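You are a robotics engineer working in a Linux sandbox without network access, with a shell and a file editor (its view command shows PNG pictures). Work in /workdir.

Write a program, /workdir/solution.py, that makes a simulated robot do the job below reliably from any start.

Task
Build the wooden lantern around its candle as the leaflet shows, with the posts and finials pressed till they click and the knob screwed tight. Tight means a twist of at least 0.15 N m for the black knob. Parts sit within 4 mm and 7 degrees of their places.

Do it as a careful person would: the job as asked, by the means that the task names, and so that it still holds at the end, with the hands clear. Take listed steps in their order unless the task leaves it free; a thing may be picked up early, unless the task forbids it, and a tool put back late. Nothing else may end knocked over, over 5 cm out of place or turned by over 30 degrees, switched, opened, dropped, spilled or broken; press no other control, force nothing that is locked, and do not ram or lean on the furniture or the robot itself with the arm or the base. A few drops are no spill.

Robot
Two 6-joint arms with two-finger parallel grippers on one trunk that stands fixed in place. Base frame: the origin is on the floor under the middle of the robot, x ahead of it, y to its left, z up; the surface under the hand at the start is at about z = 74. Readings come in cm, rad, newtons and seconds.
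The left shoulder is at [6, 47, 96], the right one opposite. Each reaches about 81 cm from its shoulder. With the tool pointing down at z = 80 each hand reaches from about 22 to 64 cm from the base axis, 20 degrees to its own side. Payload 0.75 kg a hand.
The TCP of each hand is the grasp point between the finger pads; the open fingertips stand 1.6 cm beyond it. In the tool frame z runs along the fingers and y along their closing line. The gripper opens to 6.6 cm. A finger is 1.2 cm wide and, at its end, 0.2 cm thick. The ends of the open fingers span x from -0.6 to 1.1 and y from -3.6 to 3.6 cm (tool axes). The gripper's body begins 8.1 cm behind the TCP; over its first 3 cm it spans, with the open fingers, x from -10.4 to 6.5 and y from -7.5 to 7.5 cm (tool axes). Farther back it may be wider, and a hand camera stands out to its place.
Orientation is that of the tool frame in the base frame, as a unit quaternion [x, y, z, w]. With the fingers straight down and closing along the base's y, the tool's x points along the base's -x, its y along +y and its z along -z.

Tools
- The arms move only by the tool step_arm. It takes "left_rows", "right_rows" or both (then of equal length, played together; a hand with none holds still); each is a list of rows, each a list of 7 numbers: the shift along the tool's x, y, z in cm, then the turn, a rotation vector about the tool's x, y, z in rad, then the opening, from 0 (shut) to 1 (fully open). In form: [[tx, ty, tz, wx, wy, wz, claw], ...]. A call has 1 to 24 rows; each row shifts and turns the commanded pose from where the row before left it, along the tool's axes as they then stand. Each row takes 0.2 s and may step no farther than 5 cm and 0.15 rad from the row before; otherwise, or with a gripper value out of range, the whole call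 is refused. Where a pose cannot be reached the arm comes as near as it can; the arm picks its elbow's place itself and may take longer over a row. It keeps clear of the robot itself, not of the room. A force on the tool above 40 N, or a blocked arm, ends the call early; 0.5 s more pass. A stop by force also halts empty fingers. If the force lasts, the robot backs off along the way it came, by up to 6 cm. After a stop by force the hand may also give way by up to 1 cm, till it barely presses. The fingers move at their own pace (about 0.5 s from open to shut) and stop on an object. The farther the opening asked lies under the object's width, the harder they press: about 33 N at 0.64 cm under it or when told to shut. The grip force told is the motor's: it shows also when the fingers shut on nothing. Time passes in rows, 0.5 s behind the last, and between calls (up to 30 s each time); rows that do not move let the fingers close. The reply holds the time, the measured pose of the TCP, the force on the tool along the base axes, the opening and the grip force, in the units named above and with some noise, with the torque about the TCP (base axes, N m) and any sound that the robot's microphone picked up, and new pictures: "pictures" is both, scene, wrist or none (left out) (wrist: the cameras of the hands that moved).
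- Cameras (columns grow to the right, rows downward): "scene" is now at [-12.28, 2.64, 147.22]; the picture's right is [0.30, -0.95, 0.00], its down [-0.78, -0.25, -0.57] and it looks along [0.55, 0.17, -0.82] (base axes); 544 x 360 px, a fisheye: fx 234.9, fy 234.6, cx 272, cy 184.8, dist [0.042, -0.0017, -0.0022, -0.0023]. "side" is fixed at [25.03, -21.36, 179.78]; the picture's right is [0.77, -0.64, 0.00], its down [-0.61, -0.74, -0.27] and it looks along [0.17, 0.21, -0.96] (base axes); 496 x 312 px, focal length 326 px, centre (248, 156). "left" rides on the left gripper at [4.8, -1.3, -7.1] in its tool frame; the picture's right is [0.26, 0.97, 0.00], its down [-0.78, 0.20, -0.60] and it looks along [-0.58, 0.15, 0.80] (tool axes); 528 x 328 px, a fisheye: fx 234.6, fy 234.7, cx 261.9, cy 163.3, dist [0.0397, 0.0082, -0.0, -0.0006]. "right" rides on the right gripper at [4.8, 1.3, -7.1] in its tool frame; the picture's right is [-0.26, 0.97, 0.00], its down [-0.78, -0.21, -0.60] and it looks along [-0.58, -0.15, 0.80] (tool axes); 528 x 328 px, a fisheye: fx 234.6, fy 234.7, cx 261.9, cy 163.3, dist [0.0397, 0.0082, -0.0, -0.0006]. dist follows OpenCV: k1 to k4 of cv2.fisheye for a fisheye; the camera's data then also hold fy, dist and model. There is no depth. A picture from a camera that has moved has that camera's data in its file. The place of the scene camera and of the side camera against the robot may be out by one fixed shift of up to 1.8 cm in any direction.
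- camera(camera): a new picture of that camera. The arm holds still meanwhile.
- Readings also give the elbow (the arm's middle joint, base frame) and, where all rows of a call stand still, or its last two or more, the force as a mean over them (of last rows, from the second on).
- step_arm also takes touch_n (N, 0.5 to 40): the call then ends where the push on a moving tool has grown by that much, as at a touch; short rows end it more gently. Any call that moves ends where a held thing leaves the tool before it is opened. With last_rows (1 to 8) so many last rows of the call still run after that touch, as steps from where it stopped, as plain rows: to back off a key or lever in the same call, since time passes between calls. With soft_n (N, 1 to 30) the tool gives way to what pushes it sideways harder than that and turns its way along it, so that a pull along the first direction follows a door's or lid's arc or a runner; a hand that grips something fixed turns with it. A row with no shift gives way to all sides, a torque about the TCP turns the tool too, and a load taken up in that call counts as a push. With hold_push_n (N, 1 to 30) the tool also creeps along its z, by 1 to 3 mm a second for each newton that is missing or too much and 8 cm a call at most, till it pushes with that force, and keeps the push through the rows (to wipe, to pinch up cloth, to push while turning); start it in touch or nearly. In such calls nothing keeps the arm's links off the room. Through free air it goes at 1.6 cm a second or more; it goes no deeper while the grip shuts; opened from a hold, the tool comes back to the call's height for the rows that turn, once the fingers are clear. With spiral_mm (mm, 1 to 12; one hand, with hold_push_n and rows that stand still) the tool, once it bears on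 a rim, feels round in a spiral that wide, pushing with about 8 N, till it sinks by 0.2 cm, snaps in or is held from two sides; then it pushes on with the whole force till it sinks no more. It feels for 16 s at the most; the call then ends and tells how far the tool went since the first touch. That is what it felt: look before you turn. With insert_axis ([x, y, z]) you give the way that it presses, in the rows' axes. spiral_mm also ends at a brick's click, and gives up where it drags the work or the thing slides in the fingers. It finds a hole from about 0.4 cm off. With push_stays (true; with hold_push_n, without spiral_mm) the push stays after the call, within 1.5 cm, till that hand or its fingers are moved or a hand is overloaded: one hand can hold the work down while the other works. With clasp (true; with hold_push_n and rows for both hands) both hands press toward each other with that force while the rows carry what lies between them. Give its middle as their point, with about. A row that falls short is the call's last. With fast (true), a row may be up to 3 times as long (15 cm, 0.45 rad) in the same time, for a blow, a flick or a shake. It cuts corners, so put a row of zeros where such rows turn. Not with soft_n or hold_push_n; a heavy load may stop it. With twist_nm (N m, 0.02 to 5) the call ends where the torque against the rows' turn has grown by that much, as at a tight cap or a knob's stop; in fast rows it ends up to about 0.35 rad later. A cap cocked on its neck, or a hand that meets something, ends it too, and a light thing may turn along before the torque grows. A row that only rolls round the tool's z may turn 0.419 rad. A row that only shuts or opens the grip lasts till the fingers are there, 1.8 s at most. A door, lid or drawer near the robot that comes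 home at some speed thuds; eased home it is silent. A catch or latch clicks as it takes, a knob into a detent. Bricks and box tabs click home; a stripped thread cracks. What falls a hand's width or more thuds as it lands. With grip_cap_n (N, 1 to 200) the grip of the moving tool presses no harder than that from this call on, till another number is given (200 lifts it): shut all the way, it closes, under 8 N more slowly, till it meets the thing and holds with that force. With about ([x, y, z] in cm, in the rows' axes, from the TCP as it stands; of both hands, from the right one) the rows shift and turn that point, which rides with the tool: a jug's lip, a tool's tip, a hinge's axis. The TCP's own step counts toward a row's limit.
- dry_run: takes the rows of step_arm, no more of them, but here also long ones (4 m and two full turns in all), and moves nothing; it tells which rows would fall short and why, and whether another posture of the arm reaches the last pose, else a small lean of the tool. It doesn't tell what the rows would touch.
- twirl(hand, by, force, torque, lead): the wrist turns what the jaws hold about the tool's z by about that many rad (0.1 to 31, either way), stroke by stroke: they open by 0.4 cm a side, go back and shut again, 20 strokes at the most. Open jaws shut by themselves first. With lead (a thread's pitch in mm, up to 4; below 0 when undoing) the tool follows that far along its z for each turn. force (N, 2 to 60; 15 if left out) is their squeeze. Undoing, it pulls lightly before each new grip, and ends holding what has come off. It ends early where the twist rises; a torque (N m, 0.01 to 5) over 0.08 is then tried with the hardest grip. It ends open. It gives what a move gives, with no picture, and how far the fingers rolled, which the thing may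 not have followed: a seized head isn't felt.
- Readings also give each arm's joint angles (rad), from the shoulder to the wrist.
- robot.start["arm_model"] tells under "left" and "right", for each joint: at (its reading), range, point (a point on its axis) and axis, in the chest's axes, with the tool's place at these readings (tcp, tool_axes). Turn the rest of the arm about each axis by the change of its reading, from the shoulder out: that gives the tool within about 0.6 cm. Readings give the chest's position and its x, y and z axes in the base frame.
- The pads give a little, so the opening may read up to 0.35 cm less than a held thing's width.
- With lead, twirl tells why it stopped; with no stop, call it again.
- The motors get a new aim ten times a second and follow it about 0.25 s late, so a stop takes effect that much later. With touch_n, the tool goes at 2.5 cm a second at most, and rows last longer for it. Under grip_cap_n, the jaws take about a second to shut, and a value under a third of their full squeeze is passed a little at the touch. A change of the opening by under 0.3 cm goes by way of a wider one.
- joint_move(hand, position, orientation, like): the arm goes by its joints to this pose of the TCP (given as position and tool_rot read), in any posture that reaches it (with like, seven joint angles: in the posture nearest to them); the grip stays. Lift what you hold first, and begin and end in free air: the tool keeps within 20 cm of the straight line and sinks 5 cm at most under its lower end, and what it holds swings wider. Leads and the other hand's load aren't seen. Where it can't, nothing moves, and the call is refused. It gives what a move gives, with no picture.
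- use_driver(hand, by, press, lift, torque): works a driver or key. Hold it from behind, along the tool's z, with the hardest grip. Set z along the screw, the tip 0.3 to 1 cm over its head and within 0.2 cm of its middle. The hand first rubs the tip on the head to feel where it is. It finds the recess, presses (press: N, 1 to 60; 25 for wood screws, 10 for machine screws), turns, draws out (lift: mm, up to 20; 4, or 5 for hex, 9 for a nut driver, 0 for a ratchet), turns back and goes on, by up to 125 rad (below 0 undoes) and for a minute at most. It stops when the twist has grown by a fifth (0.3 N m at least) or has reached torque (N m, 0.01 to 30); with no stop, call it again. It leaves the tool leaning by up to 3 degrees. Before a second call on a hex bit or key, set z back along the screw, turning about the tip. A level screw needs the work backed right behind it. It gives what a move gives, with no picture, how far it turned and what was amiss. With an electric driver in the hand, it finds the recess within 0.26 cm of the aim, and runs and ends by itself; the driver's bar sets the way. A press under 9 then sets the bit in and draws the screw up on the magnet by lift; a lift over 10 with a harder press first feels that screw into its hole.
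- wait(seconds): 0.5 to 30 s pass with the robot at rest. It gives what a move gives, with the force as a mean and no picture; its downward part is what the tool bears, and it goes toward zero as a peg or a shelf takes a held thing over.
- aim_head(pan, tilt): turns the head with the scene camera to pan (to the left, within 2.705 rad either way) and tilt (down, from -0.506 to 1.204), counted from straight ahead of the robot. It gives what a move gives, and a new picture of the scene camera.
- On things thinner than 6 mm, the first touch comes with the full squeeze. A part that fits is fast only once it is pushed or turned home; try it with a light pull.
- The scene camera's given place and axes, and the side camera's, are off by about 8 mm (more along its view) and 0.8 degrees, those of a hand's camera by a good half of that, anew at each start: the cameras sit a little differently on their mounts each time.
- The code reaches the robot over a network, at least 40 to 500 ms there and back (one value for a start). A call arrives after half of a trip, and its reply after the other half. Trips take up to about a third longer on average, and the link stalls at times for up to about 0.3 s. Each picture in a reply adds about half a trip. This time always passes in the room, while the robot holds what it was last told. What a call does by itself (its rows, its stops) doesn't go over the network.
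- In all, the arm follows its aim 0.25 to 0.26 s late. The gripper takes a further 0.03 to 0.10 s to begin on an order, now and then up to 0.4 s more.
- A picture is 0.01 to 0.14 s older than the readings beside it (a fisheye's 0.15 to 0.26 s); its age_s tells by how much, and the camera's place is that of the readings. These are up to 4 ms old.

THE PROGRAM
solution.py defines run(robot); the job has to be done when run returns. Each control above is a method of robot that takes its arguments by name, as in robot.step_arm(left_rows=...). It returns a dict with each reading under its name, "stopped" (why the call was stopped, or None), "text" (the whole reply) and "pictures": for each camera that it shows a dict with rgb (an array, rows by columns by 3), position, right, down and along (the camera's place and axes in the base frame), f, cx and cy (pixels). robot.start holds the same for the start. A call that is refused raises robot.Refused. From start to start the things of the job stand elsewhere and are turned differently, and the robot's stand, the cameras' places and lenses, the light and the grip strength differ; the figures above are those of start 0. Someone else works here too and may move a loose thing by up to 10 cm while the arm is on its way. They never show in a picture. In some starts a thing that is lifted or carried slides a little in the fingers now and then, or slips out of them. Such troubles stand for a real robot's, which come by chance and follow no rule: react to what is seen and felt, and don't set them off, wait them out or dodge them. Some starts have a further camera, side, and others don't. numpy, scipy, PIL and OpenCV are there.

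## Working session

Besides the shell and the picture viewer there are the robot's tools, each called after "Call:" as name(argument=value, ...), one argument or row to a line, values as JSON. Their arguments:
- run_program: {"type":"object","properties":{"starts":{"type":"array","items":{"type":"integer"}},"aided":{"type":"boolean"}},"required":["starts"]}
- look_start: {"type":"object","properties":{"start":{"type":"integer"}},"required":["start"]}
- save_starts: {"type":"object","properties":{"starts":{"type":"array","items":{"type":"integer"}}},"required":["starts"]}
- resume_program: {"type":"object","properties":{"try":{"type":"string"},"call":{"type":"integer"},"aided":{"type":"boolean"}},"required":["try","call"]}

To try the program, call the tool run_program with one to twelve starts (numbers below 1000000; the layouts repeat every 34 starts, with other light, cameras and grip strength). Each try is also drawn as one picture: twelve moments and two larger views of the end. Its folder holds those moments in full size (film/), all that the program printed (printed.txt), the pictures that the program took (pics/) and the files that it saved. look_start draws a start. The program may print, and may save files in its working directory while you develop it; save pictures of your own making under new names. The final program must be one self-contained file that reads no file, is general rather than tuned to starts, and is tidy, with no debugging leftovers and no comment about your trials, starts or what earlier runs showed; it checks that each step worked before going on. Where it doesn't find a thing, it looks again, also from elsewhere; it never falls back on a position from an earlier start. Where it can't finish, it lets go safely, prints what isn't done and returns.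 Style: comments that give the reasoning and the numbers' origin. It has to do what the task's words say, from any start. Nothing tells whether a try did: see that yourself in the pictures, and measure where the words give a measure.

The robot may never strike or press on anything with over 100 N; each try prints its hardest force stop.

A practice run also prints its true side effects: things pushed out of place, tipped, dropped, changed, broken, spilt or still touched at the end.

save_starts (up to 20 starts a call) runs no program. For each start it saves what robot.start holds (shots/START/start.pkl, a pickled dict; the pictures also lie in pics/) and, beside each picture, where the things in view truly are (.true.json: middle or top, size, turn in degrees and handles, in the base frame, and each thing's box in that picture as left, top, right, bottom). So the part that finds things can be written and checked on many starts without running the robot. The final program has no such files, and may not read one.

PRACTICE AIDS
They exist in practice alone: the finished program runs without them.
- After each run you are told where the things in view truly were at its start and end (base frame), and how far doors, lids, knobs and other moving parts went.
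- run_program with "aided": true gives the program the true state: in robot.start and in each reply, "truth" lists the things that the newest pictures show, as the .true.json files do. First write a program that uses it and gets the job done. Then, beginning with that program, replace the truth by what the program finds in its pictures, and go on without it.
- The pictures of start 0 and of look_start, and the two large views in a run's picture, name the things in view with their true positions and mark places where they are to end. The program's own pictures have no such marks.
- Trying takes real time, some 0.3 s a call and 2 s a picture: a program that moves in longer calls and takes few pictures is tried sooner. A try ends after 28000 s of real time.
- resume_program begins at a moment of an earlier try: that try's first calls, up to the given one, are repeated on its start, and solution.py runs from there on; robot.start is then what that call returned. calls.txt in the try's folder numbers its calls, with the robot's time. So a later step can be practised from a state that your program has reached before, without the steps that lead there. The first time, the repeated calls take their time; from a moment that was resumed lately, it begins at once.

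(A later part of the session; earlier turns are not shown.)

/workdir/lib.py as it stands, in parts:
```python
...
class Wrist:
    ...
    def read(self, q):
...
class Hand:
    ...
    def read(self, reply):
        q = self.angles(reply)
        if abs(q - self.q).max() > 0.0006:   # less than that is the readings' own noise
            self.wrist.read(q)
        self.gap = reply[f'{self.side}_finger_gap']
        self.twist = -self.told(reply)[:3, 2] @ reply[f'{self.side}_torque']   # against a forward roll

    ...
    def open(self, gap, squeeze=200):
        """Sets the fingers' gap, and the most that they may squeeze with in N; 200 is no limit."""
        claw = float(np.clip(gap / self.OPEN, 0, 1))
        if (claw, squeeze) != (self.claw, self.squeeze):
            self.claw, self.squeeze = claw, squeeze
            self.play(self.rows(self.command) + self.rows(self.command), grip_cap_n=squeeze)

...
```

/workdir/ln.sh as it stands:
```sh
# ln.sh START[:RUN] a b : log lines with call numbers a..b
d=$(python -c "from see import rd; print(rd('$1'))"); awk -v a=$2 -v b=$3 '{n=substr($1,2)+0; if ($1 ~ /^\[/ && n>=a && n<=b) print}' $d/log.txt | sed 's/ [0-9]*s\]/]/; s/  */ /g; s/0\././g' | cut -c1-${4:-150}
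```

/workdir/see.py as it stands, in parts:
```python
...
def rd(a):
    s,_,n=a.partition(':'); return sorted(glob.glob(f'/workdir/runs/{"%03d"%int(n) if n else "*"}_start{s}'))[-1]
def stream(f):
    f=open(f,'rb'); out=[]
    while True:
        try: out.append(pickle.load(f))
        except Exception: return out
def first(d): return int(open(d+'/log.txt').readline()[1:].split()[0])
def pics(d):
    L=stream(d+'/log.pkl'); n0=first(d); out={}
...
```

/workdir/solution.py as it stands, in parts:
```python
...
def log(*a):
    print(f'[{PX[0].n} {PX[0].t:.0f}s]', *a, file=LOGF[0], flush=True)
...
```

Call:
run_program(
  starts=[92,93,94,95,96,97,98,99,100,101,109,113],
)

```text
start 92: the program ran to its end; ended at 572 s after 393 calls; force stops 0; side effects: none; picture: runs/025_start92/film.png
truly, at the start (base frame, cm): lantern base middle [58.8, 3.8, 75.3], turned -95.0 degrees; candle dish middle [54.3, -30.6, 75.2], turned -178.0 degrees; battery candle middle [71.3, -43.7, 78.4], turned 2.0 degrees; cross panel middle [44.0, 39.5, 80.9], turned -90.0 degrees; cross panel middle [49.2, 39.5, 80.9], turned -90.0 degrees; cross panel middle [54.4, 39.5, 80.9], turned -90.0 degrees; cross panel middle [59.6, 39.5, 80.9], turned -90.0 degrees; roof plate middle [65.9, -28.3, 79.4], turned 170.0 degrees; large roof block middle [44.1, -34.0, 75.1], turned 179.0 degrees; medium roof block middle [42.9, -24.7, 75.1], turned -90.0 degrees; white bead middle [41.0, 16.5, 74.9], turned -115.0 degrees; corner post middle [44.0, 26.5, 82.0], turned -90.0 degrees; corner post middle [49.2, 26.5, 82.0], turned -90.0 degrees; corner post middle [54.4, 26.5, 82.0], turned -90.0 degrees; corner post middle [59.6, 26.5, 82.0], turned -90.0 degrees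; black knob middle [33.6, 15.6, 75.5], turned -151.0 degrees
truly, at the end (base frame, cm): lantern base middle [58.8, 3.8, 75.3], turned -95.0 degrees; candle dish middle [54.3, -30.6, 75.2], turned -178.0 degrees; battery candle middle [71.3, -43.7, 78.4], turned 2.0 degrees; cross panel middle [44.0, 39.5, 80.9], turned -90.0 degrees; cross panel middle [49.2, 39.5, 80.9], turned -90.0 degrees; cross panel middle [54.4, 39.5, 80.9], turned -90.0 degrees; cross panel middle [59.6, 39.5, 80.9], turned -90.0 degrees; roof plate middle [65.9, -28.3, 79.4], turned 170.0 degrees; large roof block middle [44.1, -34.0, 75.1], turned 179.0 degrees; medium roof block middle [42.9, -24.7, 75.1], turned -90.0 degrees; small roof block middle [68.5, -23.7, 74.6], turned 99.0 degrees; white bead middle [41.0, 16.5, 74.9], turned -115.0 degrees; corner post middle [44.0, 26.5, 82.0], turned -90.0 degrees; corner post middle [49.2, 26.5, 82.0], turned -90.0 degrees; corner post middle [54.4, 26.5, 82.0], turned -90.0 degrees; corner post middle [59.6, 26.5, 82.0], turned -90.0 degrees
calls 393 pics 153 cpu 86 left 22 skipped []

start 93: the program ran to its end; ended at 462 s after 372 calls; force stops 0; side effects: none; picture: runs/025_start93/film.png
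truly, at the start (base frame, cm): lantern base middle [58.6, -3.3, 75.3], turned -92.0 degrees; candle dish middle [62.7, -57.4, 74.7], turned -99.0 degrees; battery candle middle [59.1, -43.9, 78.9], turned 25.0 degrees; cross panel middle [46.7, 28.4, 80.9], turned -96.0 degrees; cross panel middle [51.9, 27.9, 80.9], turned -96.0 degrees; cross panel middle [57.1, 27.3, 80.9], turned -96.0 degrees; cross panel middle [62.2, 26.8, 80.9], turned -96.0 degrees; roof plate middle [55.1, -29.9, 79.6], turned -27.0 degrees; large roof block middle [38.7, -11.0, 74.6], turned -139.0 degrees; medium roof block middle [48.7, -20.5, 74.6], turned -54.0 degrees; small roof block middle [39.6, -42.2, 75.1], turned -179.0 degrees; white bead middle [47.7, 0.0, 74.9], turned -149.0 degrees; corner post middle [45.4, 15.5, 82.0], turned -96.0 degrees; corner post middle [50.6, 14.9, 82.0], turned -96.0 degrees; corner post middle [55.7, 14.4, 82.0], turned -96.0 degrees; corner post middle [60.9, 13.9, 82.0], turned -96.0 degrees
truly, at the end (base frame, cm): lantern base middle [58.6, -3.3, 75.3], turned -92.0 degrees; candle dish middle [62.7, -57.4, 74.7], turned -99.0 degrees; battery candle middle [59.1, -43.9, 78.9], turned 25.0 degrees; cross panel middle [46.7, 28.4, 80.9], turned -96.0 degrees; cross panel middle [51.9, 27.9, 80.9], turned -96.0 degrees; cross panel middle [57.1, 27.3, 80.9], turned -96.0 degrees; cross panel middle [62.2, 26.8, 80.9], turned -96.0 degrees; roof plate middle [55.1, -29.9, 79.6], turned -27.0 degrees; large roof block middle [38.7, -11.0, 74.6], turned -139.0 degrees; medium roof block middle [48.7, -20.5, 74.6], turned -54.0 degrees; small roof block middle [39.6, -42.2, 75.1], turned -179.0 degrees; white bead middle [47.7, 0.0,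 74.9], turned -149.0 degrees; corner post middle [45.4, 15.5, 82.0], turned -96.0 degrees; corner post middle [50.6, 14.9, 82.0], turned -96.0 degrees; corner post middle [55.7, 14.4, 82.0], turned -96.0 degrees; corner post middle [60.9, 13.9, 82.0], turned -96.0 degrees
calls 372 pics 144 cpu 69 left 22 skipped []

start 94: the program ran to its end; ended at 501 s after 361 calls; force stops 0; side effects: none; picture: runs/025_start94/film.png
truly, at the start (base frame, cm): lantern base middle [50.7, -7.5, 75.3], turned -112.0 degrees; candle dish middle [47.5, -49.4, 75.2], turned -76.0 degrees; battery candle middle [54.7, -48.1, 78.9], turned -90.0 degrees; cross panel middle [39.0, 24.5, 80.9], turned -90.0 degrees; cross panel middle [44.2, 24.5, 80.9], turned -90.0 degrees; cross panel middle [49.4, 24.5, 80.9], turned -90.0 degrees; cross panel middle [54.6, 24.5, 80.9], turned -90.0 degrees; roof plate middle [53.8, -32.9, 79.6], turned 156.0 degrees; large roof block middle [34.9, -13.9, 74.6], turned -84.0 degrees; medium roof block middle [42.0, -36.9, 75.1], turned -114.0 degrees; small roof block middle [62.8, -42.3, 74.6], turned 102.0 degrees; white bead middle [33.6, 35.1, 74.9], turned 29.0 degrees; corner post middle [39.0, 11.5, 82.0], turned -90.0 degrees; corner post middle [44.2, 11.5, 82.0], turned -90.0 degrees; corner post middle [49.4, 11.5, 82.0], turned -90.0 degrees; corner post middle [54.6, 11.5, 82.0], turned -90.0 degrees
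truly, at the end (base frame, cm): lantern base middle [50.7, -7.5, 75.3], turned -112.0 degrees; candle dish middle [47.5, -49.4, 75.2], turned -77.0 degrees; battery candle middle [54.7, -48.2, 78.9], turned -90.0 degrees; cross panel middle [39.0, 24.5, 80.9], turned -90.0 degrees; cross panel middle [44.2, 24.5, 80.9], turned -90.0 degrees; cross panel middle [49.4, 24.5, 80.9], turned -90.0 degrees; cross panel middle [54.6, 24.5, 80.9], turned -90.0 degrees; roof plate middle [53.8, -32.9, 79.6], turned 156.0 degrees; large roof block middle [34.9, -13.9, 74.6], turned -84.0 degrees; medium roof block middle [42.0, -36.9, 75.1], turned -114.0 degrees; small roof block middle [62.8, -42.3, 74.6], turned 102.0 degrees; white bead middle [33.6, 35.1, 74.9], turned 29.0 degrees; corner post middle [39.0, 11.5, 82.0], turned -90.0 degrees; corner post middle [44.2, 11.5, 82.0], turned -90.0 degrees; corner post middle [49.4, 11.5, 82.0], turned -90.0 degrees; corner post middle [54.6, 11.5, 82.0], turned -90.0 degrees
calls 361 pics 139 cpu 84 left 22 skipped []

start 95: the program ran to its end; ended at 520 s after 373 calls; force stops 0; side effects: none; picture: runs/025_start95/film.png
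truly, at the start (base frame, cm): lantern base middle [46.9, 7.7, 75.3], turned -176.0 degrees; candle dish middle [50.5, -28.9, 75.2], turned 38.0 degrees; battery candle middle [44.9, -43.9, 78.4], turned -94.0 degrees; cross panel middle [44.2, 40.0, 80.9], turned -80.0 degrees; cross panel middle [49.4, 40.9, 80.9], turned -80.0 degrees; cross panel middle [54.5, 41.8, 80.9], turned -80.0 degrees; cross panel middle [59.6, 42.7, 80.9], turned -80.0 degrees; roof plate middle [54.2, -15.3, 79.6], turned 6.0 degrees; large roof block middle [33.1, -3.6, 74.6], turned 63.0 degrees; medium roof block middle [43.0, -17.7, 75.1], turned 68.0 degrees; small roof block middle [30.2, -26.9, 74.6], turned 170.0 degrees; white bead middle [63.9, 36.5, 75.4], turned 102.0 degrees; corner post middle [46.5, 27.2, 82.0], turned -80.0 degrees; corner post middle [51.6, 28.1, 82.0], turned -80.0 degrees; corner post middle [56.8, 29.0, 82.0], turned -80.0 degrees; corner post middle [61.9, 29.9, 82.0], turned -80.0 degrees
truly, at the end (base frame, cm): lantern base middle [46.9, 7.7, 75.3], turned -176.0 degrees; candle dish middle [50.5, -28.9, 75.2], turned 37.0 degrees; battery candle middle [44.9, -43.9, 78.4], turned -94.0 degrees; cross panel middle [44.2, 40.0, 80.9], turned -80.0 degrees; cross panel middle [49.4, 40.9, 80.9], turned -80.0 degrees; cross panel middle [54.5, 41.8, 80.9], turned -80.0 degrees; cross panel middle [59.6, 42.7, 80.9], turned -80.0 degrees; roof plate middle [54.2, -15.3, 79.6], turned 6.0 degrees; large roof block middle [33.1, -3.6, 74.6], turned 63.0 degrees; medium roof block middle [43.0, -17.7, 75.1], turned 68.0 degrees; small roof block middle [30.2, -26.9, 74.6], turned 170.0 degrees; white bead middle [63.9, 36.5, 75.4], turned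 102.0 degrees; corner post middle [46.5, 27.2, 82.0], turned -80.0 degrees; corner post middle [51.6, 28.1, 82.0], turned -80.0 degrees; corner post middle [56.8, 29.0, 82.0], turned -80.0 degrees; corner post middle [61.9, 29.9, 82.0], turned -80.0 degrees
calls 373 pics 145 cpu 77 left 22 skipped []

start 96: the program ran to its end; ended at 552 s after 378 calls; force stops 0; side effects: none; picture: runs/025_start96/film.png
truly, at the start (base frame, cm): lantern base middle [63.2, 12.8, 75.3], turned -95.0 degrees; candle dish middle [55.5, -39.2, 74.7], turned 31.0 degrees; battery candle middle [59.8, -29.2, 78.9], turned 46.0 degrees; cross panel middle [50.3, 46.5, 80.9], turned -95.0 degrees; cross panel middle [55.5, 46.0, 80.9], turned -95.0 degrees; cross panel middle [60.6, 45.5, 80.9], turned -95.0 degrees; cross panel middle [65.8, 45.0, 80.9], turned -95.0 degrees; roof plate middle [56.4, -8.0, 79.6], turned -21.0 degrees; large roof block middle [47.9, -11.2, 75.1], turned -90.0 degrees; medium roof block middle [44.3, -19.7, 75.1], turned 34.0 degrees; small roof block middle [48.9, -30.2, 75.1], turned -144.0 degrees; white bead middle [41.6, 46.0, 75.4], turned -173.0 degrees; corner post middle [49.1, 33.5, 82.0], turned -95.0 degrees; corner post middle [54.3, 33.0, 82.0], turned -95.0 degrees; corner post middle [59.4, 32.6, 82.0], turned -95.0 degrees; corner post middle [64.6, 32.1, 82.0], turned -95.0 degrees
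truly, at the end (base frame, cm): lantern base middle [63.2, 12.8, 75.3], turned -95.0 degrees; candle dish middle [55.5, -39.2, 74.7], turned 31.0 degrees; battery candle middle [59.8, -29.2, 78.9], turned 46.0 degrees; cross panel middle [50.3, 46.5, 80.9], turned -95.0 degrees; cross panel middle [55.5, 46.0, 80.9], turned -95.0 degrees; cross panel middle [60.6, 45.5, 80.9], turned -95.0 degrees; cross panel middle [65.8, 45.0, 80.9], turned -95.0 degrees; roof plate middle [56.4, -8.0, 79.6], turned -21.0 degrees; large roof block middle [47.9, -11.2, 75.1], turned -90.0 degrees; medium roof block middle [44.3, -19.7, 75.1], turned 34.0 degrees; small roof block middle [48.9, -30.2, 75.1], turned -144.0 degrees; white bead middle [41.6, 46.0, 75.4], turned -173.0 degrees; corner post middle [49.1, 33.5, 82.0], turned -95.0 degrees; corner post middle [54.3, 33.0, 82.0], turned -95.0 degrees; corner post middle [59.4, 32.6, 82.0], turned -95.0 degrees; corner post middle [64.6, 32.1, 82.0], turned -95.0 degrees
calls 378 pics 146 cpu 96 left 22 skipped []

start 97: the program ran to its end; ended at 526 s after 379 calls; force stops 0; side effects: none; picture: runs/025_start97/film.png
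truly, at the start (base frame, cm): lantern base middle [51.2, 6.1, 75.3], turned 105.0 degrees; candle dish middle [37.4, -28.6, 75.2], turned 82.0 degrees; battery candle middle [76.2, -21.9, 78.4], turned -65.0 degrees; cross panel middle [45.6, 42.5, 80.9], turned -87.0 degrees; cross panel middle [50.8, 42.7, 80.9], turned -87.0 degrees; cross panel middle [56.0, 43.0, 80.9], turned -87.0 degrees; cross panel middle [61.2, 43.2, 80.9], turned -87.0 degrees; roof plate middle [57.1, -12.8, 79.5], turned -96.0 degrees; large roof block middle [34.6, 10.5, 74.6], turned 20.0 degrees; medium roof block middle [33.5, 2.0, 74.6], turned 110.0 degrees; small roof block middle [74.6, -30.8, 74.6], turned -4.0 degrees; white bead middle [36.6, 17.9, 74.9], turned -155.0 degrees; corner post middle [46.2, 29.5, 82.0], turned -87.0 degrees; corner post middle [51.4, 29.7, 82.0], turned -87.0 degrees; corner post middle [56.6, 30.0, 82.0], turned -87.0 degrees; corner post middle [61.8, 30.2, 82.0], turned -87.0 degrees
truly, at the end (base frame, cm): lantern base middle [51.2, 6.1, 75.3], turned 105.0 degrees; candle dish middle [37.4, -28.6, 75.2], turned 82.0 degrees; battery candle middle [76.2, -21.9, 78.4], turned -65.0 degrees; cross panel middle [45.6, 42.5, 80.9], turned -87.0 degrees; cross panel middle [50.8, 42.7, 80.9], turned -87.0 degrees; cross panel middle [56.0, 43.0, 80.9], turned -87.0 degrees; cross panel middle [61.2, 43.2, 80.9], turned -87.0 degrees; roof plate middle [57.1, -12.8, 79.5], turned -96.0 degrees; large roof block middle [34.6, 10.5, 74.6], turned 20.0 degrees; medium roof block middle [33.5, 2.0, 74.6], turned 110.0 degrees; small roof block middle [74.6, -30.8, 74.6], turned -4.0 degrees; white bead middle [36.6, 17.9, 74.9], turned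 -155.0 degrees; corner post middle [46.2, 29.5, 82.0], turned -87.0 degrees; corner post middle [51.4, 29.7, 82.0], turned -87.0 degrees; corner post middle [56.6, 30.0, 82.0], turned -87.0 degrees; corner post middle [61.8, 30.2, 82.0], turned -87.0 degrees
calls 379 pics 146 cpu 94 left 22 skipped []

start 98: the program ran to its end; ended at 484 s after 379 calls; force stops 0; side effects: none; picture: runs/025_start98/film.png
truly, at the start (base frame, cm): lantern base middle [48.8, -5.3, 75.3], turned -141.0 degrees; candle dish middle [56.3, -55.6, 74.7], turned 91.0 degrees; battery candle middle [64.1, -44.4, 78.4], turned -116.0 degrees; cross panel middle [37.6, 32.2, 80.9], turned -86.0 degrees; cross panel middle [42.8, 32.6, 80.9], turned -86.0 degrees; cross panel middle [48.0, 33.0, 80.9], turned -86.0 degrees; cross panel middle [53.2, 33.4, 80.9], turned -86.0 degrees; roof plate middle [41.8, -30.3, 78.4], turned -177.0 degrees; large roof block middle [30.9, -8.2, 74.6], turned -119.0 degrees; medium roof block middle [39.7, -39.9, 75.1], turned 83.0 degrees; small roof block middle [52.9, -25.4, 75.1], turned -88.0 degrees; white bead middle [30.3, 13.5, 75.4], turned 125.0 degrees; corner post middle [38.6, 19.2, 82.0], turned -86.0 degrees; corner post middle [43.8, 19.6, 82.0], turned -86.0 degrees; corner post middle [49.0, 20.0, 82.0], turned -86.0 degrees; corner post middle [54.2, 20.4, 82.0], turned -86.0 degrees
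truly, at the end (base frame, cm): lantern base middle [48.8, -5.3, 75.3], turned -141.0 degrees; candle dish middle [56.3, -55.6, 74.7], turned 91.0 degrees; battery candle middle [64.1, -44.4, 78.4], turned -116.0 degrees; cross panel middle [37.6, 32.2, 80.9], turned -86.0 degrees; cross panel middle [42.8, 32.6, 80.9], turned -86.0 degrees; cross panel middle [48.0, 33.0, 80.9], turned -86.0 degrees; cross panel middle [53.2, 33.4, 80.9], turned -86.0 degrees; roof plate middle [41.8, -30.3, 78.4], turned -177.0 degrees; large roof block middle [30.9, -8.2, 74.6], turned -119.0 degrees; medium roof block middle [39.7, -39.9, 75.1], turned 83.0 degrees; small roof block middle [52.9, -25.4, 75.1], turned -88.0 degrees; white bead middle [30.3, 13.5, 75.4], turned 125.0 degrees; corner post middle [38.6, 19.2, 82.0], turned -86.0 degrees; corner post middle [43.8, 19.6, 82.0], turned -86.0 degrees; corner post middle [49.0, 20.0, 82.0], turned -86.0 degrees; corner post middle [54.2, 20.4, 82.0], turned -86.0 degrees
calls 379 pics 148 cpu 73 left 22 skipped []

start 99: the program ran to its end; ended at 468 s after 309 calls; force stops 0; side effects: none; picture: runs/025_start99/film.png
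truly, at the start (base frame, cm): lantern base middle [57.4, -2.8, 75.3], turned -155.0 degrees; candle dish middle [48.9, -43.1, 75.2], turned -159.0 degrees; battery candle middle [57.5, -42.4, 78.9], turned 110.0 degrees; cross panel middle [49.6, 29.3, 80.9], turned -90.0 degrees; cross panel middle [54.8, 29.2, 80.9], turned -90.0 degrees; cross panel middle [60.0, 29.2, 80.9], turned -90.0 degrees; cross panel middle [65.2, 29.2, 80.9], turned -90.0 degrees; roof plate middle [60.5, -29.5, 79.6], turned -90.0 degrees; large roof block middle [40.0, -12.1, 74.6], turned 7.0 degrees; medium roof block middle [74.8, -43.9, 74.6], turned -66.0 degrees; small roof block middle [60.5, -56.8, 74.6], turned -78.0 degrees; white bead middle [65.7, 42.7, 74.9], turned 51.0 degrees; corner post middle [49.6, 16.3, 82.0], turned -90.0 degrees; corner post middle [54.8, 16.2, 82.0], turned -90.0 degrees; corner post middle [60.0, 16.2, 82.0], turned -90.0 degrees; corner post middle [65.2, 16.2, 82.0], turned -90.0 degrees
truly, at the end (base frame, cm): lantern base middle [57.4, -2.8, 75.3], turned -155.0 degrees; candle dish middle [49.6, -43.3, 75.2], turned -158.0 degrees; battery candle middle [58.2, -42.5, 78.9], turned 111.0 degrees; cross panel middle [49.6, 29.3, 80.9], turned -90.0 degrees; cross panel middle [54.8, 29.2, 80.9], turned -90.0 degrees; cross panel middle [60.0, 29.2, 80.9], turned -90.0 degrees; cross panel middle [65.2, 29.2, 80.9], turned -90.0 degrees; roof plate middle [61.0, -29.6, 79.6], turned -89.0 degrees; large roof block middle [40.0, -12.1, 74.6], turned 7.0 degrees; medium roof block middle [74.8, -43.9, 74.6], turned -66.0 degrees; small roof block middle [60.5, -56.8, 74.6], turned -78.0 degrees; white bead middle [65.7, 42.7, 74.9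], turned 51.0 degrees; corner post middle [49.6, 16.3, 82.0], turned -90.0 degrees; corner post middle [54.8, 16.2, 82.0], turned -90.0 degrees; corner post middle [60.0, 16.2, 82.0], turned -90.0 degrees; corner post middle [65.2, 16.2, 82.0], turned -90.0 degrees
calls 309 pics 121 cpu 85 left 22 skipped []

start 100: the program ran to its end; ended at 486 s after 376 calls; force stops 0; side effects: none; picture: runs/025_start100/film.png
truly, at the start (base frame, cm): lantern base middle [48.6, -0.7, 75.3], turned 91.0 degrees; candle dish middle [42.7, -38.4, 75.2], turned -64.0 degrees; battery candle middle [47.0, -51.0, 78.4], turned 81.0 degrees; cross panel middle [39.8, 35.2, 80.9], turned -89.0 degrees; cross panel middle [45.0, 35.3, 80.9], turned -89.0 degrees; cross panel middle [50.2, 35.4, 80.9], turned -89.0 degrees; cross panel middle [55.4, 35.5, 80.9], turned -89.0 degrees; roof plate middle [47.6, -22.7, 79.6], turned 100.0 degrees; large roof block middle [32.5, 0.1, 74.6], turned -33.0 degrees; medium roof block middle [33.1, -32.1, 75.1], turned -40.0 degrees; small roof block middle [56.3, -20.9, 75.1], turned 55.0 degrees; white bead middle [64.9, 26.6, 74.9], turned 150.0 degrees; corner post middle [40.0, 22.2, 82.0], turned -89.0 degrees; corner post middle [45.2, 22.3, 82.0], turned -89.0 degrees; corner post middle [50.4, 22.4, 82.0], turned -89.0 degrees; corner post middle [55.6, 22.5, 82.0], turned -89.0 degrees
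truly, at the end (base frame, cm): lantern base middle [48.6, -0.7, 75.3], turned 91.0 degrees; candle dish middle [43.2, -37.3, 75.2], turned -67.0 degrees; battery candle middle [47.0, -51.0, 78.4], turned 81.0 degrees; cross panel middle [39.8, 35.2, 80.9], turned -89.0 degrees; cross panel middle [45.0, 35.3, 80.9], turned -89.0 degrees; cross panel middle [50.2, 35.4, 80.9], turned -89.0 degrees; cross panel middle [55.4, 35.5, 80.9], turned -89.0 degrees; roof plate middle [48.5, -21.9, 79.6], turned 99.0 degrees; large roof block middle [32.5, 0.1, 74.6], turned -33.0 degrees; medium roof block middle [33.8, -30.8, 75.1], turned -42.0 degrees; small roof block middle [57.4, -20.4, 75.1], turned 53.0 degrees; white bead middle [64.9, 26.6, 74.9], turned 150.0 degrees; corner post middle [40.0, 22.2, 82.0], turned -89.0 degrees; corner post middle [45.2, 22.3, 82.0], turned -89.0 degrees; corner post middle [50.4, 22.4, 82.0], turned -89.0 degrees; corner post middle [55.6, 22.5, 82.0], turned -89.0 degrees
calls 376 pics 147 cpu 94 left 22 skipped []

start 101: the program ran to its end; ended at 547 s after 374 calls; force stops 0; side effects: none; picture: runs/025_start101/film.png
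truly, at the start (base frame, cm): lantern base middle [53.1, 3.9, 75.3], turned 11.0 degrees; candle dish middle [70.2, -37.9, 74.7], turned 34.0 degrees; battery candle middle [61.7, -31.1, 78.4], turned 143.0 degrees; cross panel middle [38.7, 35.6, 80.9], turned -90.0 degrees; cross panel middle [43.9, 35.6, 80.9], turned -90.0 degrees; cross panel middle [49.1, 35.6, 80.9], turned -90.0 degrees; cross panel middle [54.3, 35.5, 80.9], turned -90.0 degrees; roof plate middle [45.4, -21.7, 79.6], turned 36.0 degrees; large roof block middle [28.8, -11.0, 74.6], turned 105.0 degrees; medium roof block middle [30.6, 7.5, 74.6], turned 7.0 degrees; small roof block middle [44.5, -51.7, 74.6], turned 143.0 degrees; white bead middle [41.4, 18.1, 75.4], turned -105.0 degrees; corner post middle [38.6, 22.6, 82.0], turned -90.0 degrees; corner post middle [43.8, 22.6, 82.0], turned -90.0 degrees; corner post middle [49.0, 22.6, 82.0], turned -90.0 degrees; corner post middle [54.2, 22.5, 82.0], turned -90.0 degrees
truly, at the end (base frame, cm): lantern base middle [53.1, 3.9, 75.3], turned 11.0 degrees; candle dish middle [70.2, -37.9, 74.7], turned 34.0 degrees; battery candle middle [61.7, -31.1, 78.4], turned 143.0 degrees; cross panel middle [38.7, 35.6, 80.9], turned -90.0 degrees; cross panel middle [43.9, 35.6, 80.9], turned -90.0 degrees; cross panel middle [49.1, 35.6, 80.9], turned -90.0 degrees; cross panel middle [54.3, 35.5, 80.9], turned -90.0 degrees; roof plate middle [45.4, -21.7, 79.6], turned 36.0 degrees; large roof block middle [28.8, -11.0, 74.6], turned 105.0 degrees; medium roof block middle [30.6, 7.5, 74.6], turned 7.0 degrees; small roof block middle [44.5, -51.7, 74.6], turned 143.0 degrees; white bead middle [41.4, 18.1, 75.4], turned -105.0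 degrees; corner post middle [38.6, 22.6, 82.0], turned -90.0 degrees; corner post middle [43.8, 22.6, 82.0], turned -90.0 degrees; corner post middle [49.0, 22.6, 82.0], turned -90.0 degrees; corner post middle [54.2, 22.5, 82.0], turned -90.0 degrees
calls 374 pics 145 cpu 69 left 22 skipped []

start 109: the program ran to its end; ended at 310 s after 225 calls; force stops 0; side effects: none; picture: runs/025_start109/film.png
truly, at the start (base frame, cm): lantern base middle [59.2, -3.0, 75.3], turned 100.0 degrees; candle dish middle [38.5, -31.1, 75.2], turned 135.0 degrees; battery candle middle [69.4, -35.9, 78.4], turned 180.0 degrees; cross panel middle [46.9, 28.1, 80.9], turned -91.0 degrees; cross panel middle [52.1, 28.0, 80.9], turned -91.0 degrees; cross panel middle [57.3, 27.9, 80.9], turned -91.0 degrees; cross panel middle [62.5, 27.8, 80.9], turned -91.0 degrees; roof plate middle [52.3, -25.1, 79.6], turned -17.0 degrees; large roof block middle [31.8, -4.6, 74.6], turned -152.0 degrees; medium roof block middle [69.4, -46.6, 74.6], turned -122.0 degrees; small roof block middle [44.6, -45.8, 75.1], turned -147.0 degrees; white bead middle [34.1, 2.6, 74.9], turned -127.0 degrees; corner post middle [46.6, 15.2, 82.0], turned -91.0 degrees; corner post middle [51.8, 15.0, 82.0], turned -91.0 degrees; corner post middle [57.0, 14.9, 82.0], turned -91.0 degrees; corner post middle [62.2, 14.8, 82.0], turned -91.0 degrees
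truly, at the end (base frame, cm): lantern base middle [59.2, -3.0, 75.3], turned 100.0 degrees; candle dish middle [38.5, -31.1, 75.2], turned 135.0 degrees; battery candle middle [69.4, -35.9, 78.4], turned 180.0 degrees; cross panel middle [46.9, 28.1, 80.9], turned -91.0 degrees; cross panel middle [52.1, 28.0, 80.9], turned -91.0 degrees; cross panel middle [57.3, 27.9, 80.9], turned -91.0 degrees; cross panel middle [62.5, 27.8, 80.9], turned -91.0 degrees; roof plate middle [52.3, -25.1, 79.6], turned -17.0 degrees; large roof block middle [31.8, -4.6, 74.6], turned -152.0 degrees; medium roof block middle [69.4, -46.6, 74.6], turned -122.0 degrees; small roof block middle [44.6, -45.8, 75.1], turned -147.0 degrees; white bead middle [34.1, 2.6, 74.9], turned -127.0 degrees; corner post middle [46.6, 15.2, 82.0], turned -91.0 degrees; corner post middle [51.8, 15.0, 82.0], turned -91.0 degrees; corner post middle [57.0, 14.9, 82.0], turned -91.0 degrees; corner post middle [62.2, 14.8, 82.0], turned -91.0 degrees
The fingers closed to 1.96 cm on the finial.
calls 225 pics 83 cpu 51 left 22 skipped []

start 113: the program ran to its end; ended at 564 s after 376 calls; force stops 0; side effects: none; picture: runs/025_start113/film.png
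truly, at the start (base frame, cm): lantern base middle [41.8, -4.0, 75.3], turned -174.0 degrees; candle dish middle [40.1, -28.7, 75.2], turned 87.0 degrees; battery candle middle [33.3, -49.0, 78.4], turned -76.0 degrees; cross panel middle [40.1, 34.2, 80.9], turned -91.0 degrees; cross panel middle [45.3, 34.2, 80.9], turned -91.0 degrees; cross panel middle [50.5, 34.1, 80.9], turned -91.0 degrees; cross panel middle [55.7, 34.1, 80.9], turned -91.0 degrees; roof plate middle [58.6, -46.9, 79.0], turned -103.0 degrees; large roof block middle [46.1, -38.2, 75.1], turned 163.0 degrees; medium roof block middle [56.9, -11.3, 74.6], turned 93.0 degrees; small roof block middle [55.9, -31.5, 75.1], turned -49.0 degrees; white bead middle [51.9, 43.6, 74.9], turned 101.0 degrees; corner post middle [40.0, 21.2, 82.0], turned -91.0 degrees; corner post middle [45.2, 21.2, 82.0], turned -91.0 degrees; corner post middle [50.4, 21.1, 82.0], turned -91.0 degrees; corner post middle [55.6, 21.1, 82.0], turned -91.0 degrees
truly, at the end (base frame, cm): lantern base middle [41.8, -4.0, 75.3], turned -174.0 degrees; candle dish middle [40.1, -28.7, 75.2], turned 87.0 degrees; battery candle middle [33.3, -49.0, 78.4], turned -76.0 degrees; cross panel middle [40.1, 34.2, 80.9], turned -91.0 degrees; cross panel middle [45.3, 34.2, 80.9], turned -91.0 degrees; cross panel middle [50.5, 34.1, 80.9], turned -91.0 degrees; cross panel middle [55.7, 34.1, 80.9], turned -91.0 degrees; roof plate middle [58.6, -46.9, 79.0], turned -103.0 degrees; large roof block middle [46.1, -38.2, 75.1], turned 163.0 degrees; medium roof block middle [56.9, -11.3, 74.6], turned 93.0 degrees; small roof block middle [55.9, -31.5, 75.1], turned -49.0 degrees; white bead middle [51.9, 43.6, 74.9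], turned 101.0 degrees; corner post middle [40.0, 21.2, 82.0], turned -91.0 degrees; corner post middle [45.2, 21.2, 82.0], turned -91.0 degrees; corner post middle [50.4, 21.1, 82.0], turned -91.0 degrees; corner post middle [55.6, 21.1, 82.0], turned -91.0 degrees
calls 376 pics 145 cpu 79 left 22 skipped []
```

```bash
cd /workdir; cat > u70.py <<'E'
import glob,re,collections,numpy as np
R=collections.defaultdict(list); big=[]
for d in sorted(glob.glob('runs/025_start*')):
    for l in open(d+'/log.txt'):
        m=re.match(r'\[(\d+) \d+s\] EXP (\w) (\S+) tilt (\S+) gap (\S+) share (\S+) in (\S+) over (\S+)',l)
        if m:
            o=float(m[8]); R[m[2],float(m[3])].append(o); i=[int(v) for v in m[7].split(',')]
            if o>0.18 or float(m[6])<.6 or abs(i[2])>60: big.append('%s:%s %s %s t%s g%s s%s in %s o%s'%(d.split('start')[1],*m.groups()))
        if ' X ' in l or 'odd' in l: print(d[-3:],l.strip())
for k in sorted(R): v=np.array(R[k]); print(k,len(v),'>.18:',(v>.18).sum(),'median %.2f max %.2f'%(np.median(v),v.max()))
print('\n'.join(big).replace('0.','.'))
E
python u70.py
```

```text
100 [373 481s] X Trouble('the right arm was stopped: stopped in row 6 (right hand): the held thing left the tool; the commanded pose is now the measured one')
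109 [123 201s] X Missing('the finial is not where it was')
109 [222 306s] X Missing('the finial is not where it was')
t99 [212 344s] X Trouble('no hand can bring the finial to its place')
('A', 0.0) 61 >.18: 3 median 0.01 max 0.32
('A', 0.2) 29 >.18: 2 median 0.03 max 0.56
('B', 0.0) 61 >.18: 0 median -0.01 max 0.18
('B', 0.2) 28 >.18: 0 median -0.01 max 0.17
('D', 0.0) 64 >.18: 4 median 0.00 max 0.55
('D', 0.2) 25 >.18: 0 median -0.05 max 0.14
('F', 0.0) 66 >.18: 1 median -0.01 max 0.26
('F', 0.2) 23 >.18: 0 median 0.01 max 0.18
100:76 D .0 t-.6 g1.6 s.60 in 25,-4,108 o.13
100:85 A .2 t-.6 g1.62 s.64 in 39,-38,85 o.56
100:105 A .0 t-.6 g1.64 s.73 in 14,-22,108 o.31
100:127 B .0 t-.6 g1.58 s.29 in 0,0,0 o-.01
109:102 B .2 t.2 g1.69 s.31 in -2,-1,1 o-.28
113:228 D .0 t.3 g1.58 s.34 in -5,1,-3 o-.03
113:238 A .2 t.3 g1.62 s.64 in 69,-44,90 o.18
113:255 B .0 t.3 g1.67 s.58 in -21,26,-105 o-.18
92:287 A .0 t.4 g1.64 s.49 in -6,-4,0 o.00
94:49 A .0 t.2 g1.69 s.29 in 0,0,0 o-.49
94:69 B .0 t.2 g1.69 s.58 in 9,-20,-9 o.01
94:113 B .0 t.2 g1.69 s.09 in 0,0,0 o-.37
94:157 D .2 t.1 g1.64 s.24 in 0,0,0 o-.13
94:175 F .0 t.1 g1.64 s.00 in 0,0,0 o-.10
94:182 A .0 t.1 g1.65 s.00 in 0,0,0 o-.07
94:193 D .0 t.1 g1.65 s.00 in 0,0,0 o-.15
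94:213 D .0 t.2 g1.68 s.00 in 0,0,0 o-.00
94:223 F .0 t.2 g1.64 s.00 in 0,0,0 o-.23
94:238 A .0 t.2 g1.64 s.00 in 0,0,0 o-.02
94:248 F .0 t.2 g1.64 s.00 in 0,0,0 o-.00
94:263 B .0 t.2 g1.63 s.00 in 0,0,0 o-.09
95:75 D .0 t.7 g1.67 s1.00 in -15,-18,24 o.23
95:85 A .0 t.7 g1.67 s.93 in -10,-24,21 o.23
95:93 D .2 t.7 g1.65 s.18 in 0,0,0 o-.12
95:245 D .0 t.3 g1.65 s.00 in 0,0,0 o-.05
95:265 D .0 t.3 g1.64 s1.00 in -4,-55,21 o.55
95:316 D .0 t.2 g1.65 s.00 in 0,0,0 o-.23
95:331 B .0 t.2 g1.64 s.00 in 0,0,0 o-.18
95:342 D .0 t.2 g1.65 s.17 in 0,0,0 o-.13
96:249 B .0 t.5 g1.66 s.92 in -30,4,75 o.05
96:322 D .0 t.4 g1.67 s.29 in 0,0,0 o-.04
96:336 A .0 t.4 g1.68 s.93 in -5,-33,19 o.32
96:347 D .2 t.4 g1.65 s.11 in 0,0,0 o-.20
97:64 A .0 t.7 g1.71 s.00 in 0,0,0 o-.06
97:75 B .0 t.7 g1.69 s.00 in 0,0,0 o-.05
97:83 D .2 t.7 g1.66 s.00 in 0,0,0 o-.14
97:90 F .0 t.7 g1.69 s.00 in 0,0,0 o-.04
97:100 F .2 t.7 g1.65 s.00 in 0,0,0 o-.02
97:108 D .0 t.7 g1.68 s.00 in 0,0,0 o-.22
97:118 B .0 t.7 g1.67 s.00 in 0,0,0 o-.00
97:128 A .2 t.7 g1.65 s.00 in 0,0,0 o-.01
97:173 B .2 t.6 g1.63 s.00 in 0,0,0 o-.59
97:193 A .0 t.6 g1.66 s.00 in 0,0,0 o-.23
97:211 B .2 t.6 g1.67 s.00 in 0,0,0 o-.44
98:64 A .2 t.4 g1.65 s.83 in -11,-21,66 o.15
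98:150 A .2 t-.3 g1.68 s.70 in 13,-30,-1 o.30
98:157 F .0 t-.3 g1.65 s.74 in -3,39,-119 o-.46
98:165 D .0 t-.3 g1.67 s.83 in 5,-6,90 o.07
98:193 D .0 t-.3 g1.65 s.76 in 27,-25,0 o.33
98:222 F .0 t.1 g1.65 s1.00 in -14,-23,-7 o.26
98:274 D .0 t.1 g1.63 s.45 in -4,-7,5 o-.04
99:67 B .0 t.5 g1.66 s.00 in 0,0,0 o-.65
99:102 D .2 t.5 g1.65 s.10 in 0,0,0 o-.32
99:158 D .0 t.2 g1.64 s.00 in 0,0,0 o-.63
99:273 F .0 t-.3 g1.67 s.59 in -4,16,12 o-.80
99:283 B .2 t-.3 g1.67 s.67 in 46,-25,108 o-.41
99:293 D .0 t-.3 g1.64 s.83 in -2,-2,-5 o.36
```

```bash
cd /workdir; export OMP_NUM_THREADS=1; sh ln.sh 99 56 72; sh ln.sh 97 166 176;  python see.py s94 173 175 s97 62 64 171 173 s99 64 67 --crop=190,70,370,210 --sc=2.7 --cols=4 --gamma=0.6
```

```text
[56] look r .70 fini .78/17 
[56] EXP D .0 tilt .5 gap 1.69 share .78 in -7,-3,-1 over .07
[58] look r .82 fini .96/21 
[58] LIFT D share .96 in -8,-2,1
[61] look r .76 fini .85/40 off [ .09 -.02 -.01]
[64] look r .79 fini .88/40 off [-.02 -.11 -.08]
[65] shut 1.69 6
[65] first 1.69
[66] shut 1.66 200
[67] look r .72 fini .00/10 
[67] EXP B .0 tilt .5 gap 1.66 share .00 in 0,0,0 over -.65
[69] look r .69 fini .56/40 off [ .09 -.03 .51]
[72] look r .79 fini 1.00/40 off [-.06 -.16 -.16]
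[167] look r .70 fini 1.00/29 off [.09 .03 .3 ]
[170] look r .72 fini 1.00/28 off [ .19 .04 -.04]
[171] shut 1.7 6
[171] first 1.7
[172] shut 1.63 200
[173] look r .71 fini .00/0 
[173] EXP B .2 tilt .6 gap 1.63 share .00 in 0,0,0 over -.59
[175] trace finial .98 -45,1,-38,0,-13,0
[175] look r .96 fini 1.00/7 
[175] LIFT B share 1.00 in -46,-36,-15Traceback (most recent call last):
  File "/workdir/see.py", line 24, in <module>
    n=int(a); f=list(P[n].values())[0]; im=np.array(Image.open(f).convert('RGB')); h,w=im.shape[:2]
                     ~^^^
KeyError: 173
```

View /workdir/v/a.png

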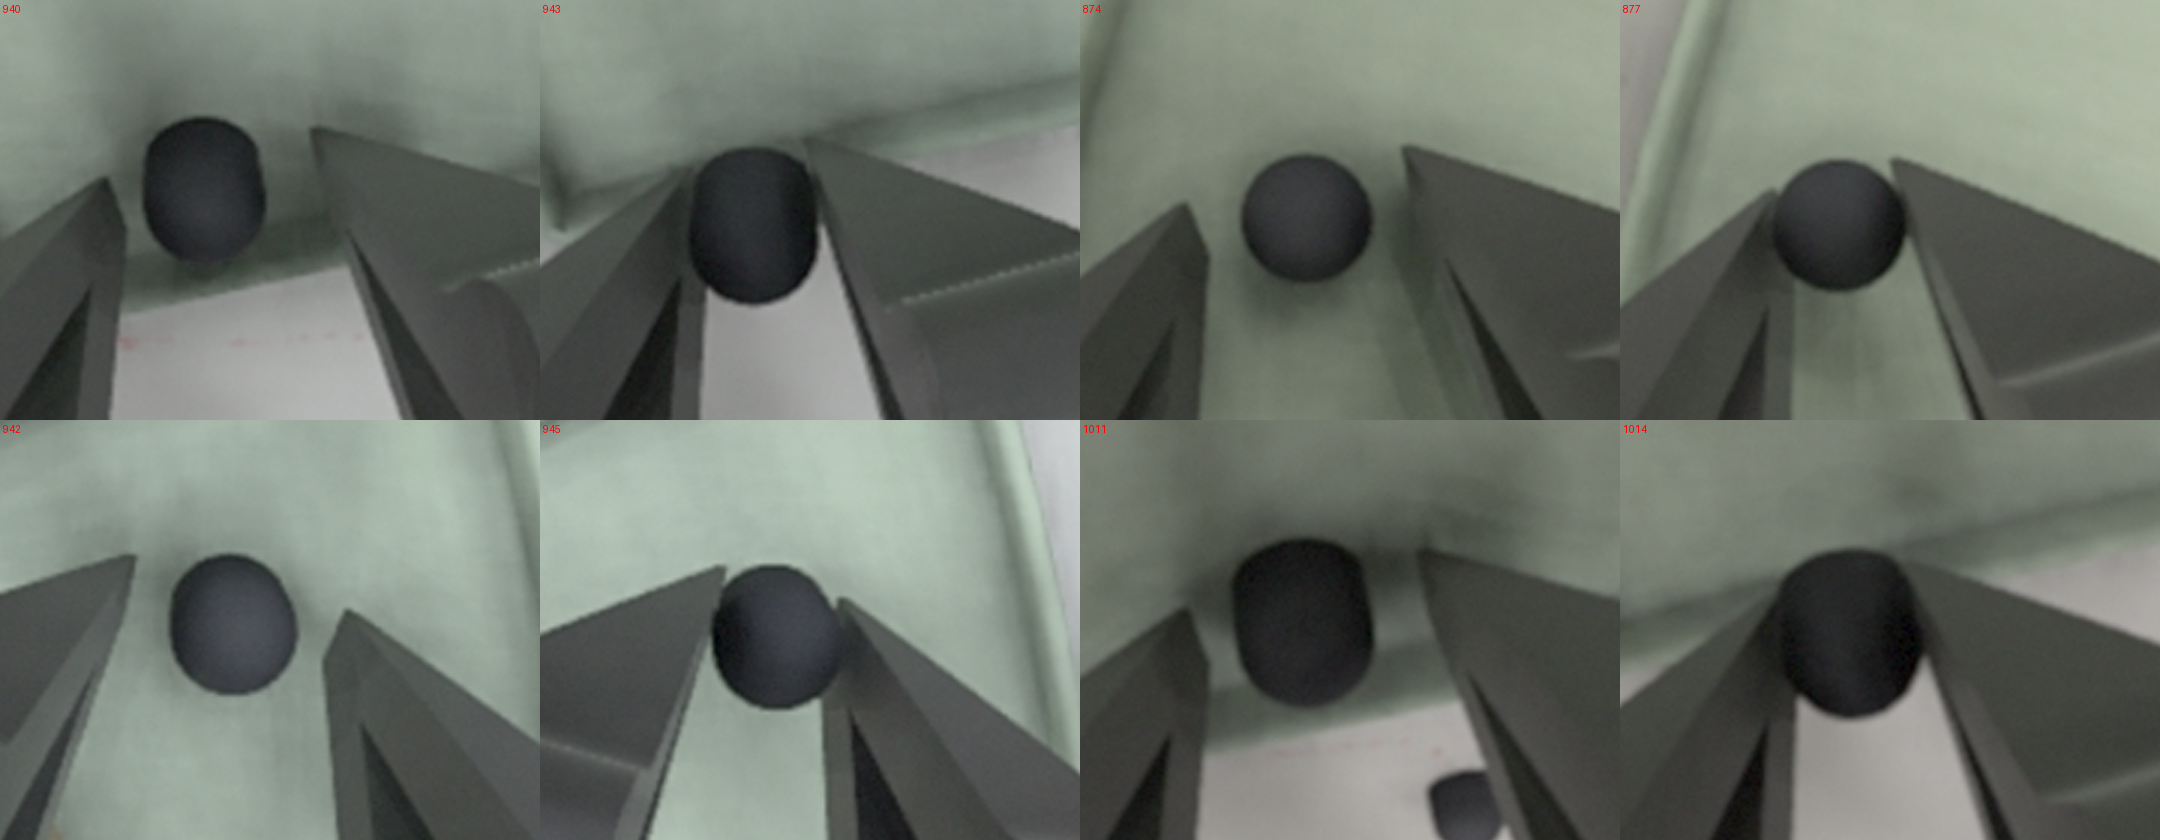

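```bash
cd /workdir; export OMP_NUM_THREADS=1; cat > u71.py <<'E'
import sys,numpy as np
from see import *
np.set_printoptions(precision=2,suppress=True,linewidth=200)
d=rd(sys.argv[1]); L=stream(d+'/log.pkl'); n0=first(d); s=sys.argv[4] if len(sys.argv)>4 else 'right'
for n in range(int(sys.argv[2]),int(sys.argv[3])+1):
    name,k,r,ex=L[n-n0]
    if name=='camera': print(n,'camera'); continue
    rows=np.array(k.get(s+'_rows',[[0]*7]))
    print(n,name,len(rows),rows[:,:3].sum(0),'claw %.2f'%rows[-1,6],k.get('grip_cap_n',''),'t %.1f'%r['time'],np.array(r[s+'_position']),'F',np.array(r[s+'_ft_force']),'gap',r[s+'_finger_gap'],(np.array(r[s+'_joint angles'])*1000).round().astype(int)[[0,1,3,4,5,6]])
E
python u71.py 99 59 72; python u71.py 97 166 175
```

```text
59 camera
60 step_arm 3 [-0.42  0.72 -2.08] claw 0.46  t 145.1 [ 44.33 -21.99  77.28] F [ 0.1  0.8 -4.9] gap 3.11 [ 745  866 1283 -398 1379 2608]
61 step_arm 3 [ 0.58 -0.34  1.68] claw 0.46  t 146.5 [ 44.49 -21.95  76.84] F [-6.3 -5.1  1.9] gap 3.11 [ 744  880 1274 -400 1374 2613]
62 camera
63 step_arm 2 [0. 0. 0.] claw 0.30 200 t 148.1 [ 44.55 -21.99  76.85] F [-2.  -2.   1.4] gap 1.97 [ 744  880 1274 -403 1374 2613]
64 step_arm 2 [0. 0. 0.] claw 0.00 200 t 149.4 [ 44.56 -21.99  76.85] F [-2.8 -2.4  2.5] gap 1.69 [ 744  880 1272 -403 1374 2618]
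65 camera
66 step_arm 5 [-1.21  0.27 -2.25] claw 0.00  t 151.7 [ 44.53 -22.02  78.27] F [ 5.8  6.1 -4.6] gap 1.69 [ 744  853 1274 -401 1405 2602]
67 camera
68 step_arm 5 [ 1.02 -0.39  2.52] claw 0.00  t 153.9 [ 44.47 -22.2   76.81] F [-2.1 -2.6  2.4] gap 1.69 [ 742  880 1278 -405 1377 2615]
69 step_arm 2 [0. 0. 0.] claw 0.46 200 t 155.2 [ 44.49 -22.19  76.79] F [-3.2 -1.6  1.6] gap 3.11 [ 742  880 1278 -405 1375 2621]
70 camera
71 step_arm 3 [-0.79  0.3  -1.47] claw 0.46  t 157.2 [ 44.47 -22.42  77.2 ] F [ 5.4  4.  -4.5] gap 3.11 [ 735  871 1278 -398 1388 2606]
72 step_arm 3 [ 0.81 -0.58  1.49] claw 0.46  t 158.5 [ 44.41 -22.26  76.87] F [ 0.1 -0.9  2.1] gap 3.11 [ 740  873 1286 -400 1372 2613]
166 step_arm 2 [0. 0. 0.] claw 0.00 200 t 290.0 [ 58.82 -34.84  75.93] F [-9.8 -0.8  1.8] gap 1.66 [   33   932  1208   630  1080 -1899]
167 camera
168 step_arm 2 [0. 0. 0.] claw 0.46 200 t 291.7 [ 58.85 -34.8   75.94] F [-5.7  0.5  2. ] gap 3.07 [   33   932  1206   632  1080 -1901]
169 camera
170 step_arm 3 [-0.65 -0.65 -2.19] claw 0.46  t 293.7 [ 58.84 -35.05  76.36] F [ 0.6  1.  -4.4] gap 3.07 [   30   927  1201   621  1096 -1894]
171 step_arm 3 [1.29 0.98 2.07] claw 0.46  t 294.9 [ 58.85 -35.12  75.87] F [-3.3  0.8  2.7] gap 3.07 [   28   934  1204   628  1084 -1899]
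172 camera
173 step_arm 2 [0. 0. 0.] claw 0.00 200 t 296.7 [ 58.86 -35.15  75.85] F [0.2 0.5 2.2] gap 1.67 [   26   935  1204   630  1084 -1899]
174 camera
175 step_arm 2 [0. 0. 0.] claw 0.46 200 t 298.5 [ 58.79 -35.19  75.75] F [-4.1  0.   2.1] gap 3.05 [   26   935  1204   628  1086 -1899]
```

```bash
cd /workdir; export OMP_NUM_THREADS=1; python - <<'E'
s=open('see.py').read()
s=s.replace("def first(d): return int(open(d+'/log.txt').readline()[1:].split()[0])","def first(d):\n    l=open(d+'/log.txt').readline(); return int(l[1:].split()[0])*('=====' in l)")
open('see.py','w').write(s)
E
python u71.py 99 62 69; python u71.py 97 169 174;  python see.py s94 173 175 s97 62 64 170 173 s99 64 67 --crop=190,70,370,210 --sc=2.5 --cols=4 --gamma=0.6
```

```text
62 step_arm 3 [-0.79  0.3  -1.47] claw 0.46  t 157.2 [ 44.47 -22.42  77.2 ] F [ 5.4  4.  -4.5] gap 3.11 [ 735  871 1278 -398 1388 2606]
63 step_arm 3 [ 0.81 -0.58  1.49] claw 0.46  t 158.5 [ 44.41 -22.26  76.87] F [ 0.1 -0.9  2.1] gap 3.11 [ 740  873 1286 -400 1372 2613]
64 camera
65 step_arm 2 [0. 0. 0.] claw 0.00 6 t 161.4 [ 44.34 -22.33  76.58] F [0.7 0.1 1.1] gap 1.69 [ 740  880 1286 -401 1368 2618]
66 step_arm 2 [0. 0. 0.] claw 0.00 200 t 162.5 [ 44.32 -22.33  76.58] F [-5.2 -5.1  1.2] gap 1.66 [ 740  880 1286 -400 1370 2618]
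67 camera
68 step_arm 2 [0. 0. 0.] claw 0.46 200 t 164.4 [ 44.33 -22.33  76.57] F [-1.6 -2.2  1.2] gap 3.06 [ 740  880 1286 -400 1370 2618]
69 camera
169 step_arm 3 [1.12 0.57 1.91] claw 0.46  t 302.1 [ 58.74 -35.41  76.09] F [-3.  -0.7  3.1] gap 3.03 [   23   922  1222   632  1075 -1901]
170 camera
171 step_arm 2 [0. 0. 0.] claw 0.00 6 t 304.7 [ 58.56 -35.44  75.79] F [-4.9  0.6  1.9] gap 1.7 [   23   927  1222   630  1080 -1899]
172 step_arm 2 [0. 0. 0.] claw 0.00 200 t 305.7 [ 58.56 -35.45  75.77] F [-4.2  0.5  1.8] gap 1.63 [   23   927  1222   630  1080 -1899]
173 camera
174 step_arm 5 [-1.43 -0.29 -2.38] claw 0.00  t 307.9 [ 58.53 -35.44  77.08] F [ 4.8 -0.1 -4.7] gap 1.63 [   23   902  1220   620  1107 -1883]
```

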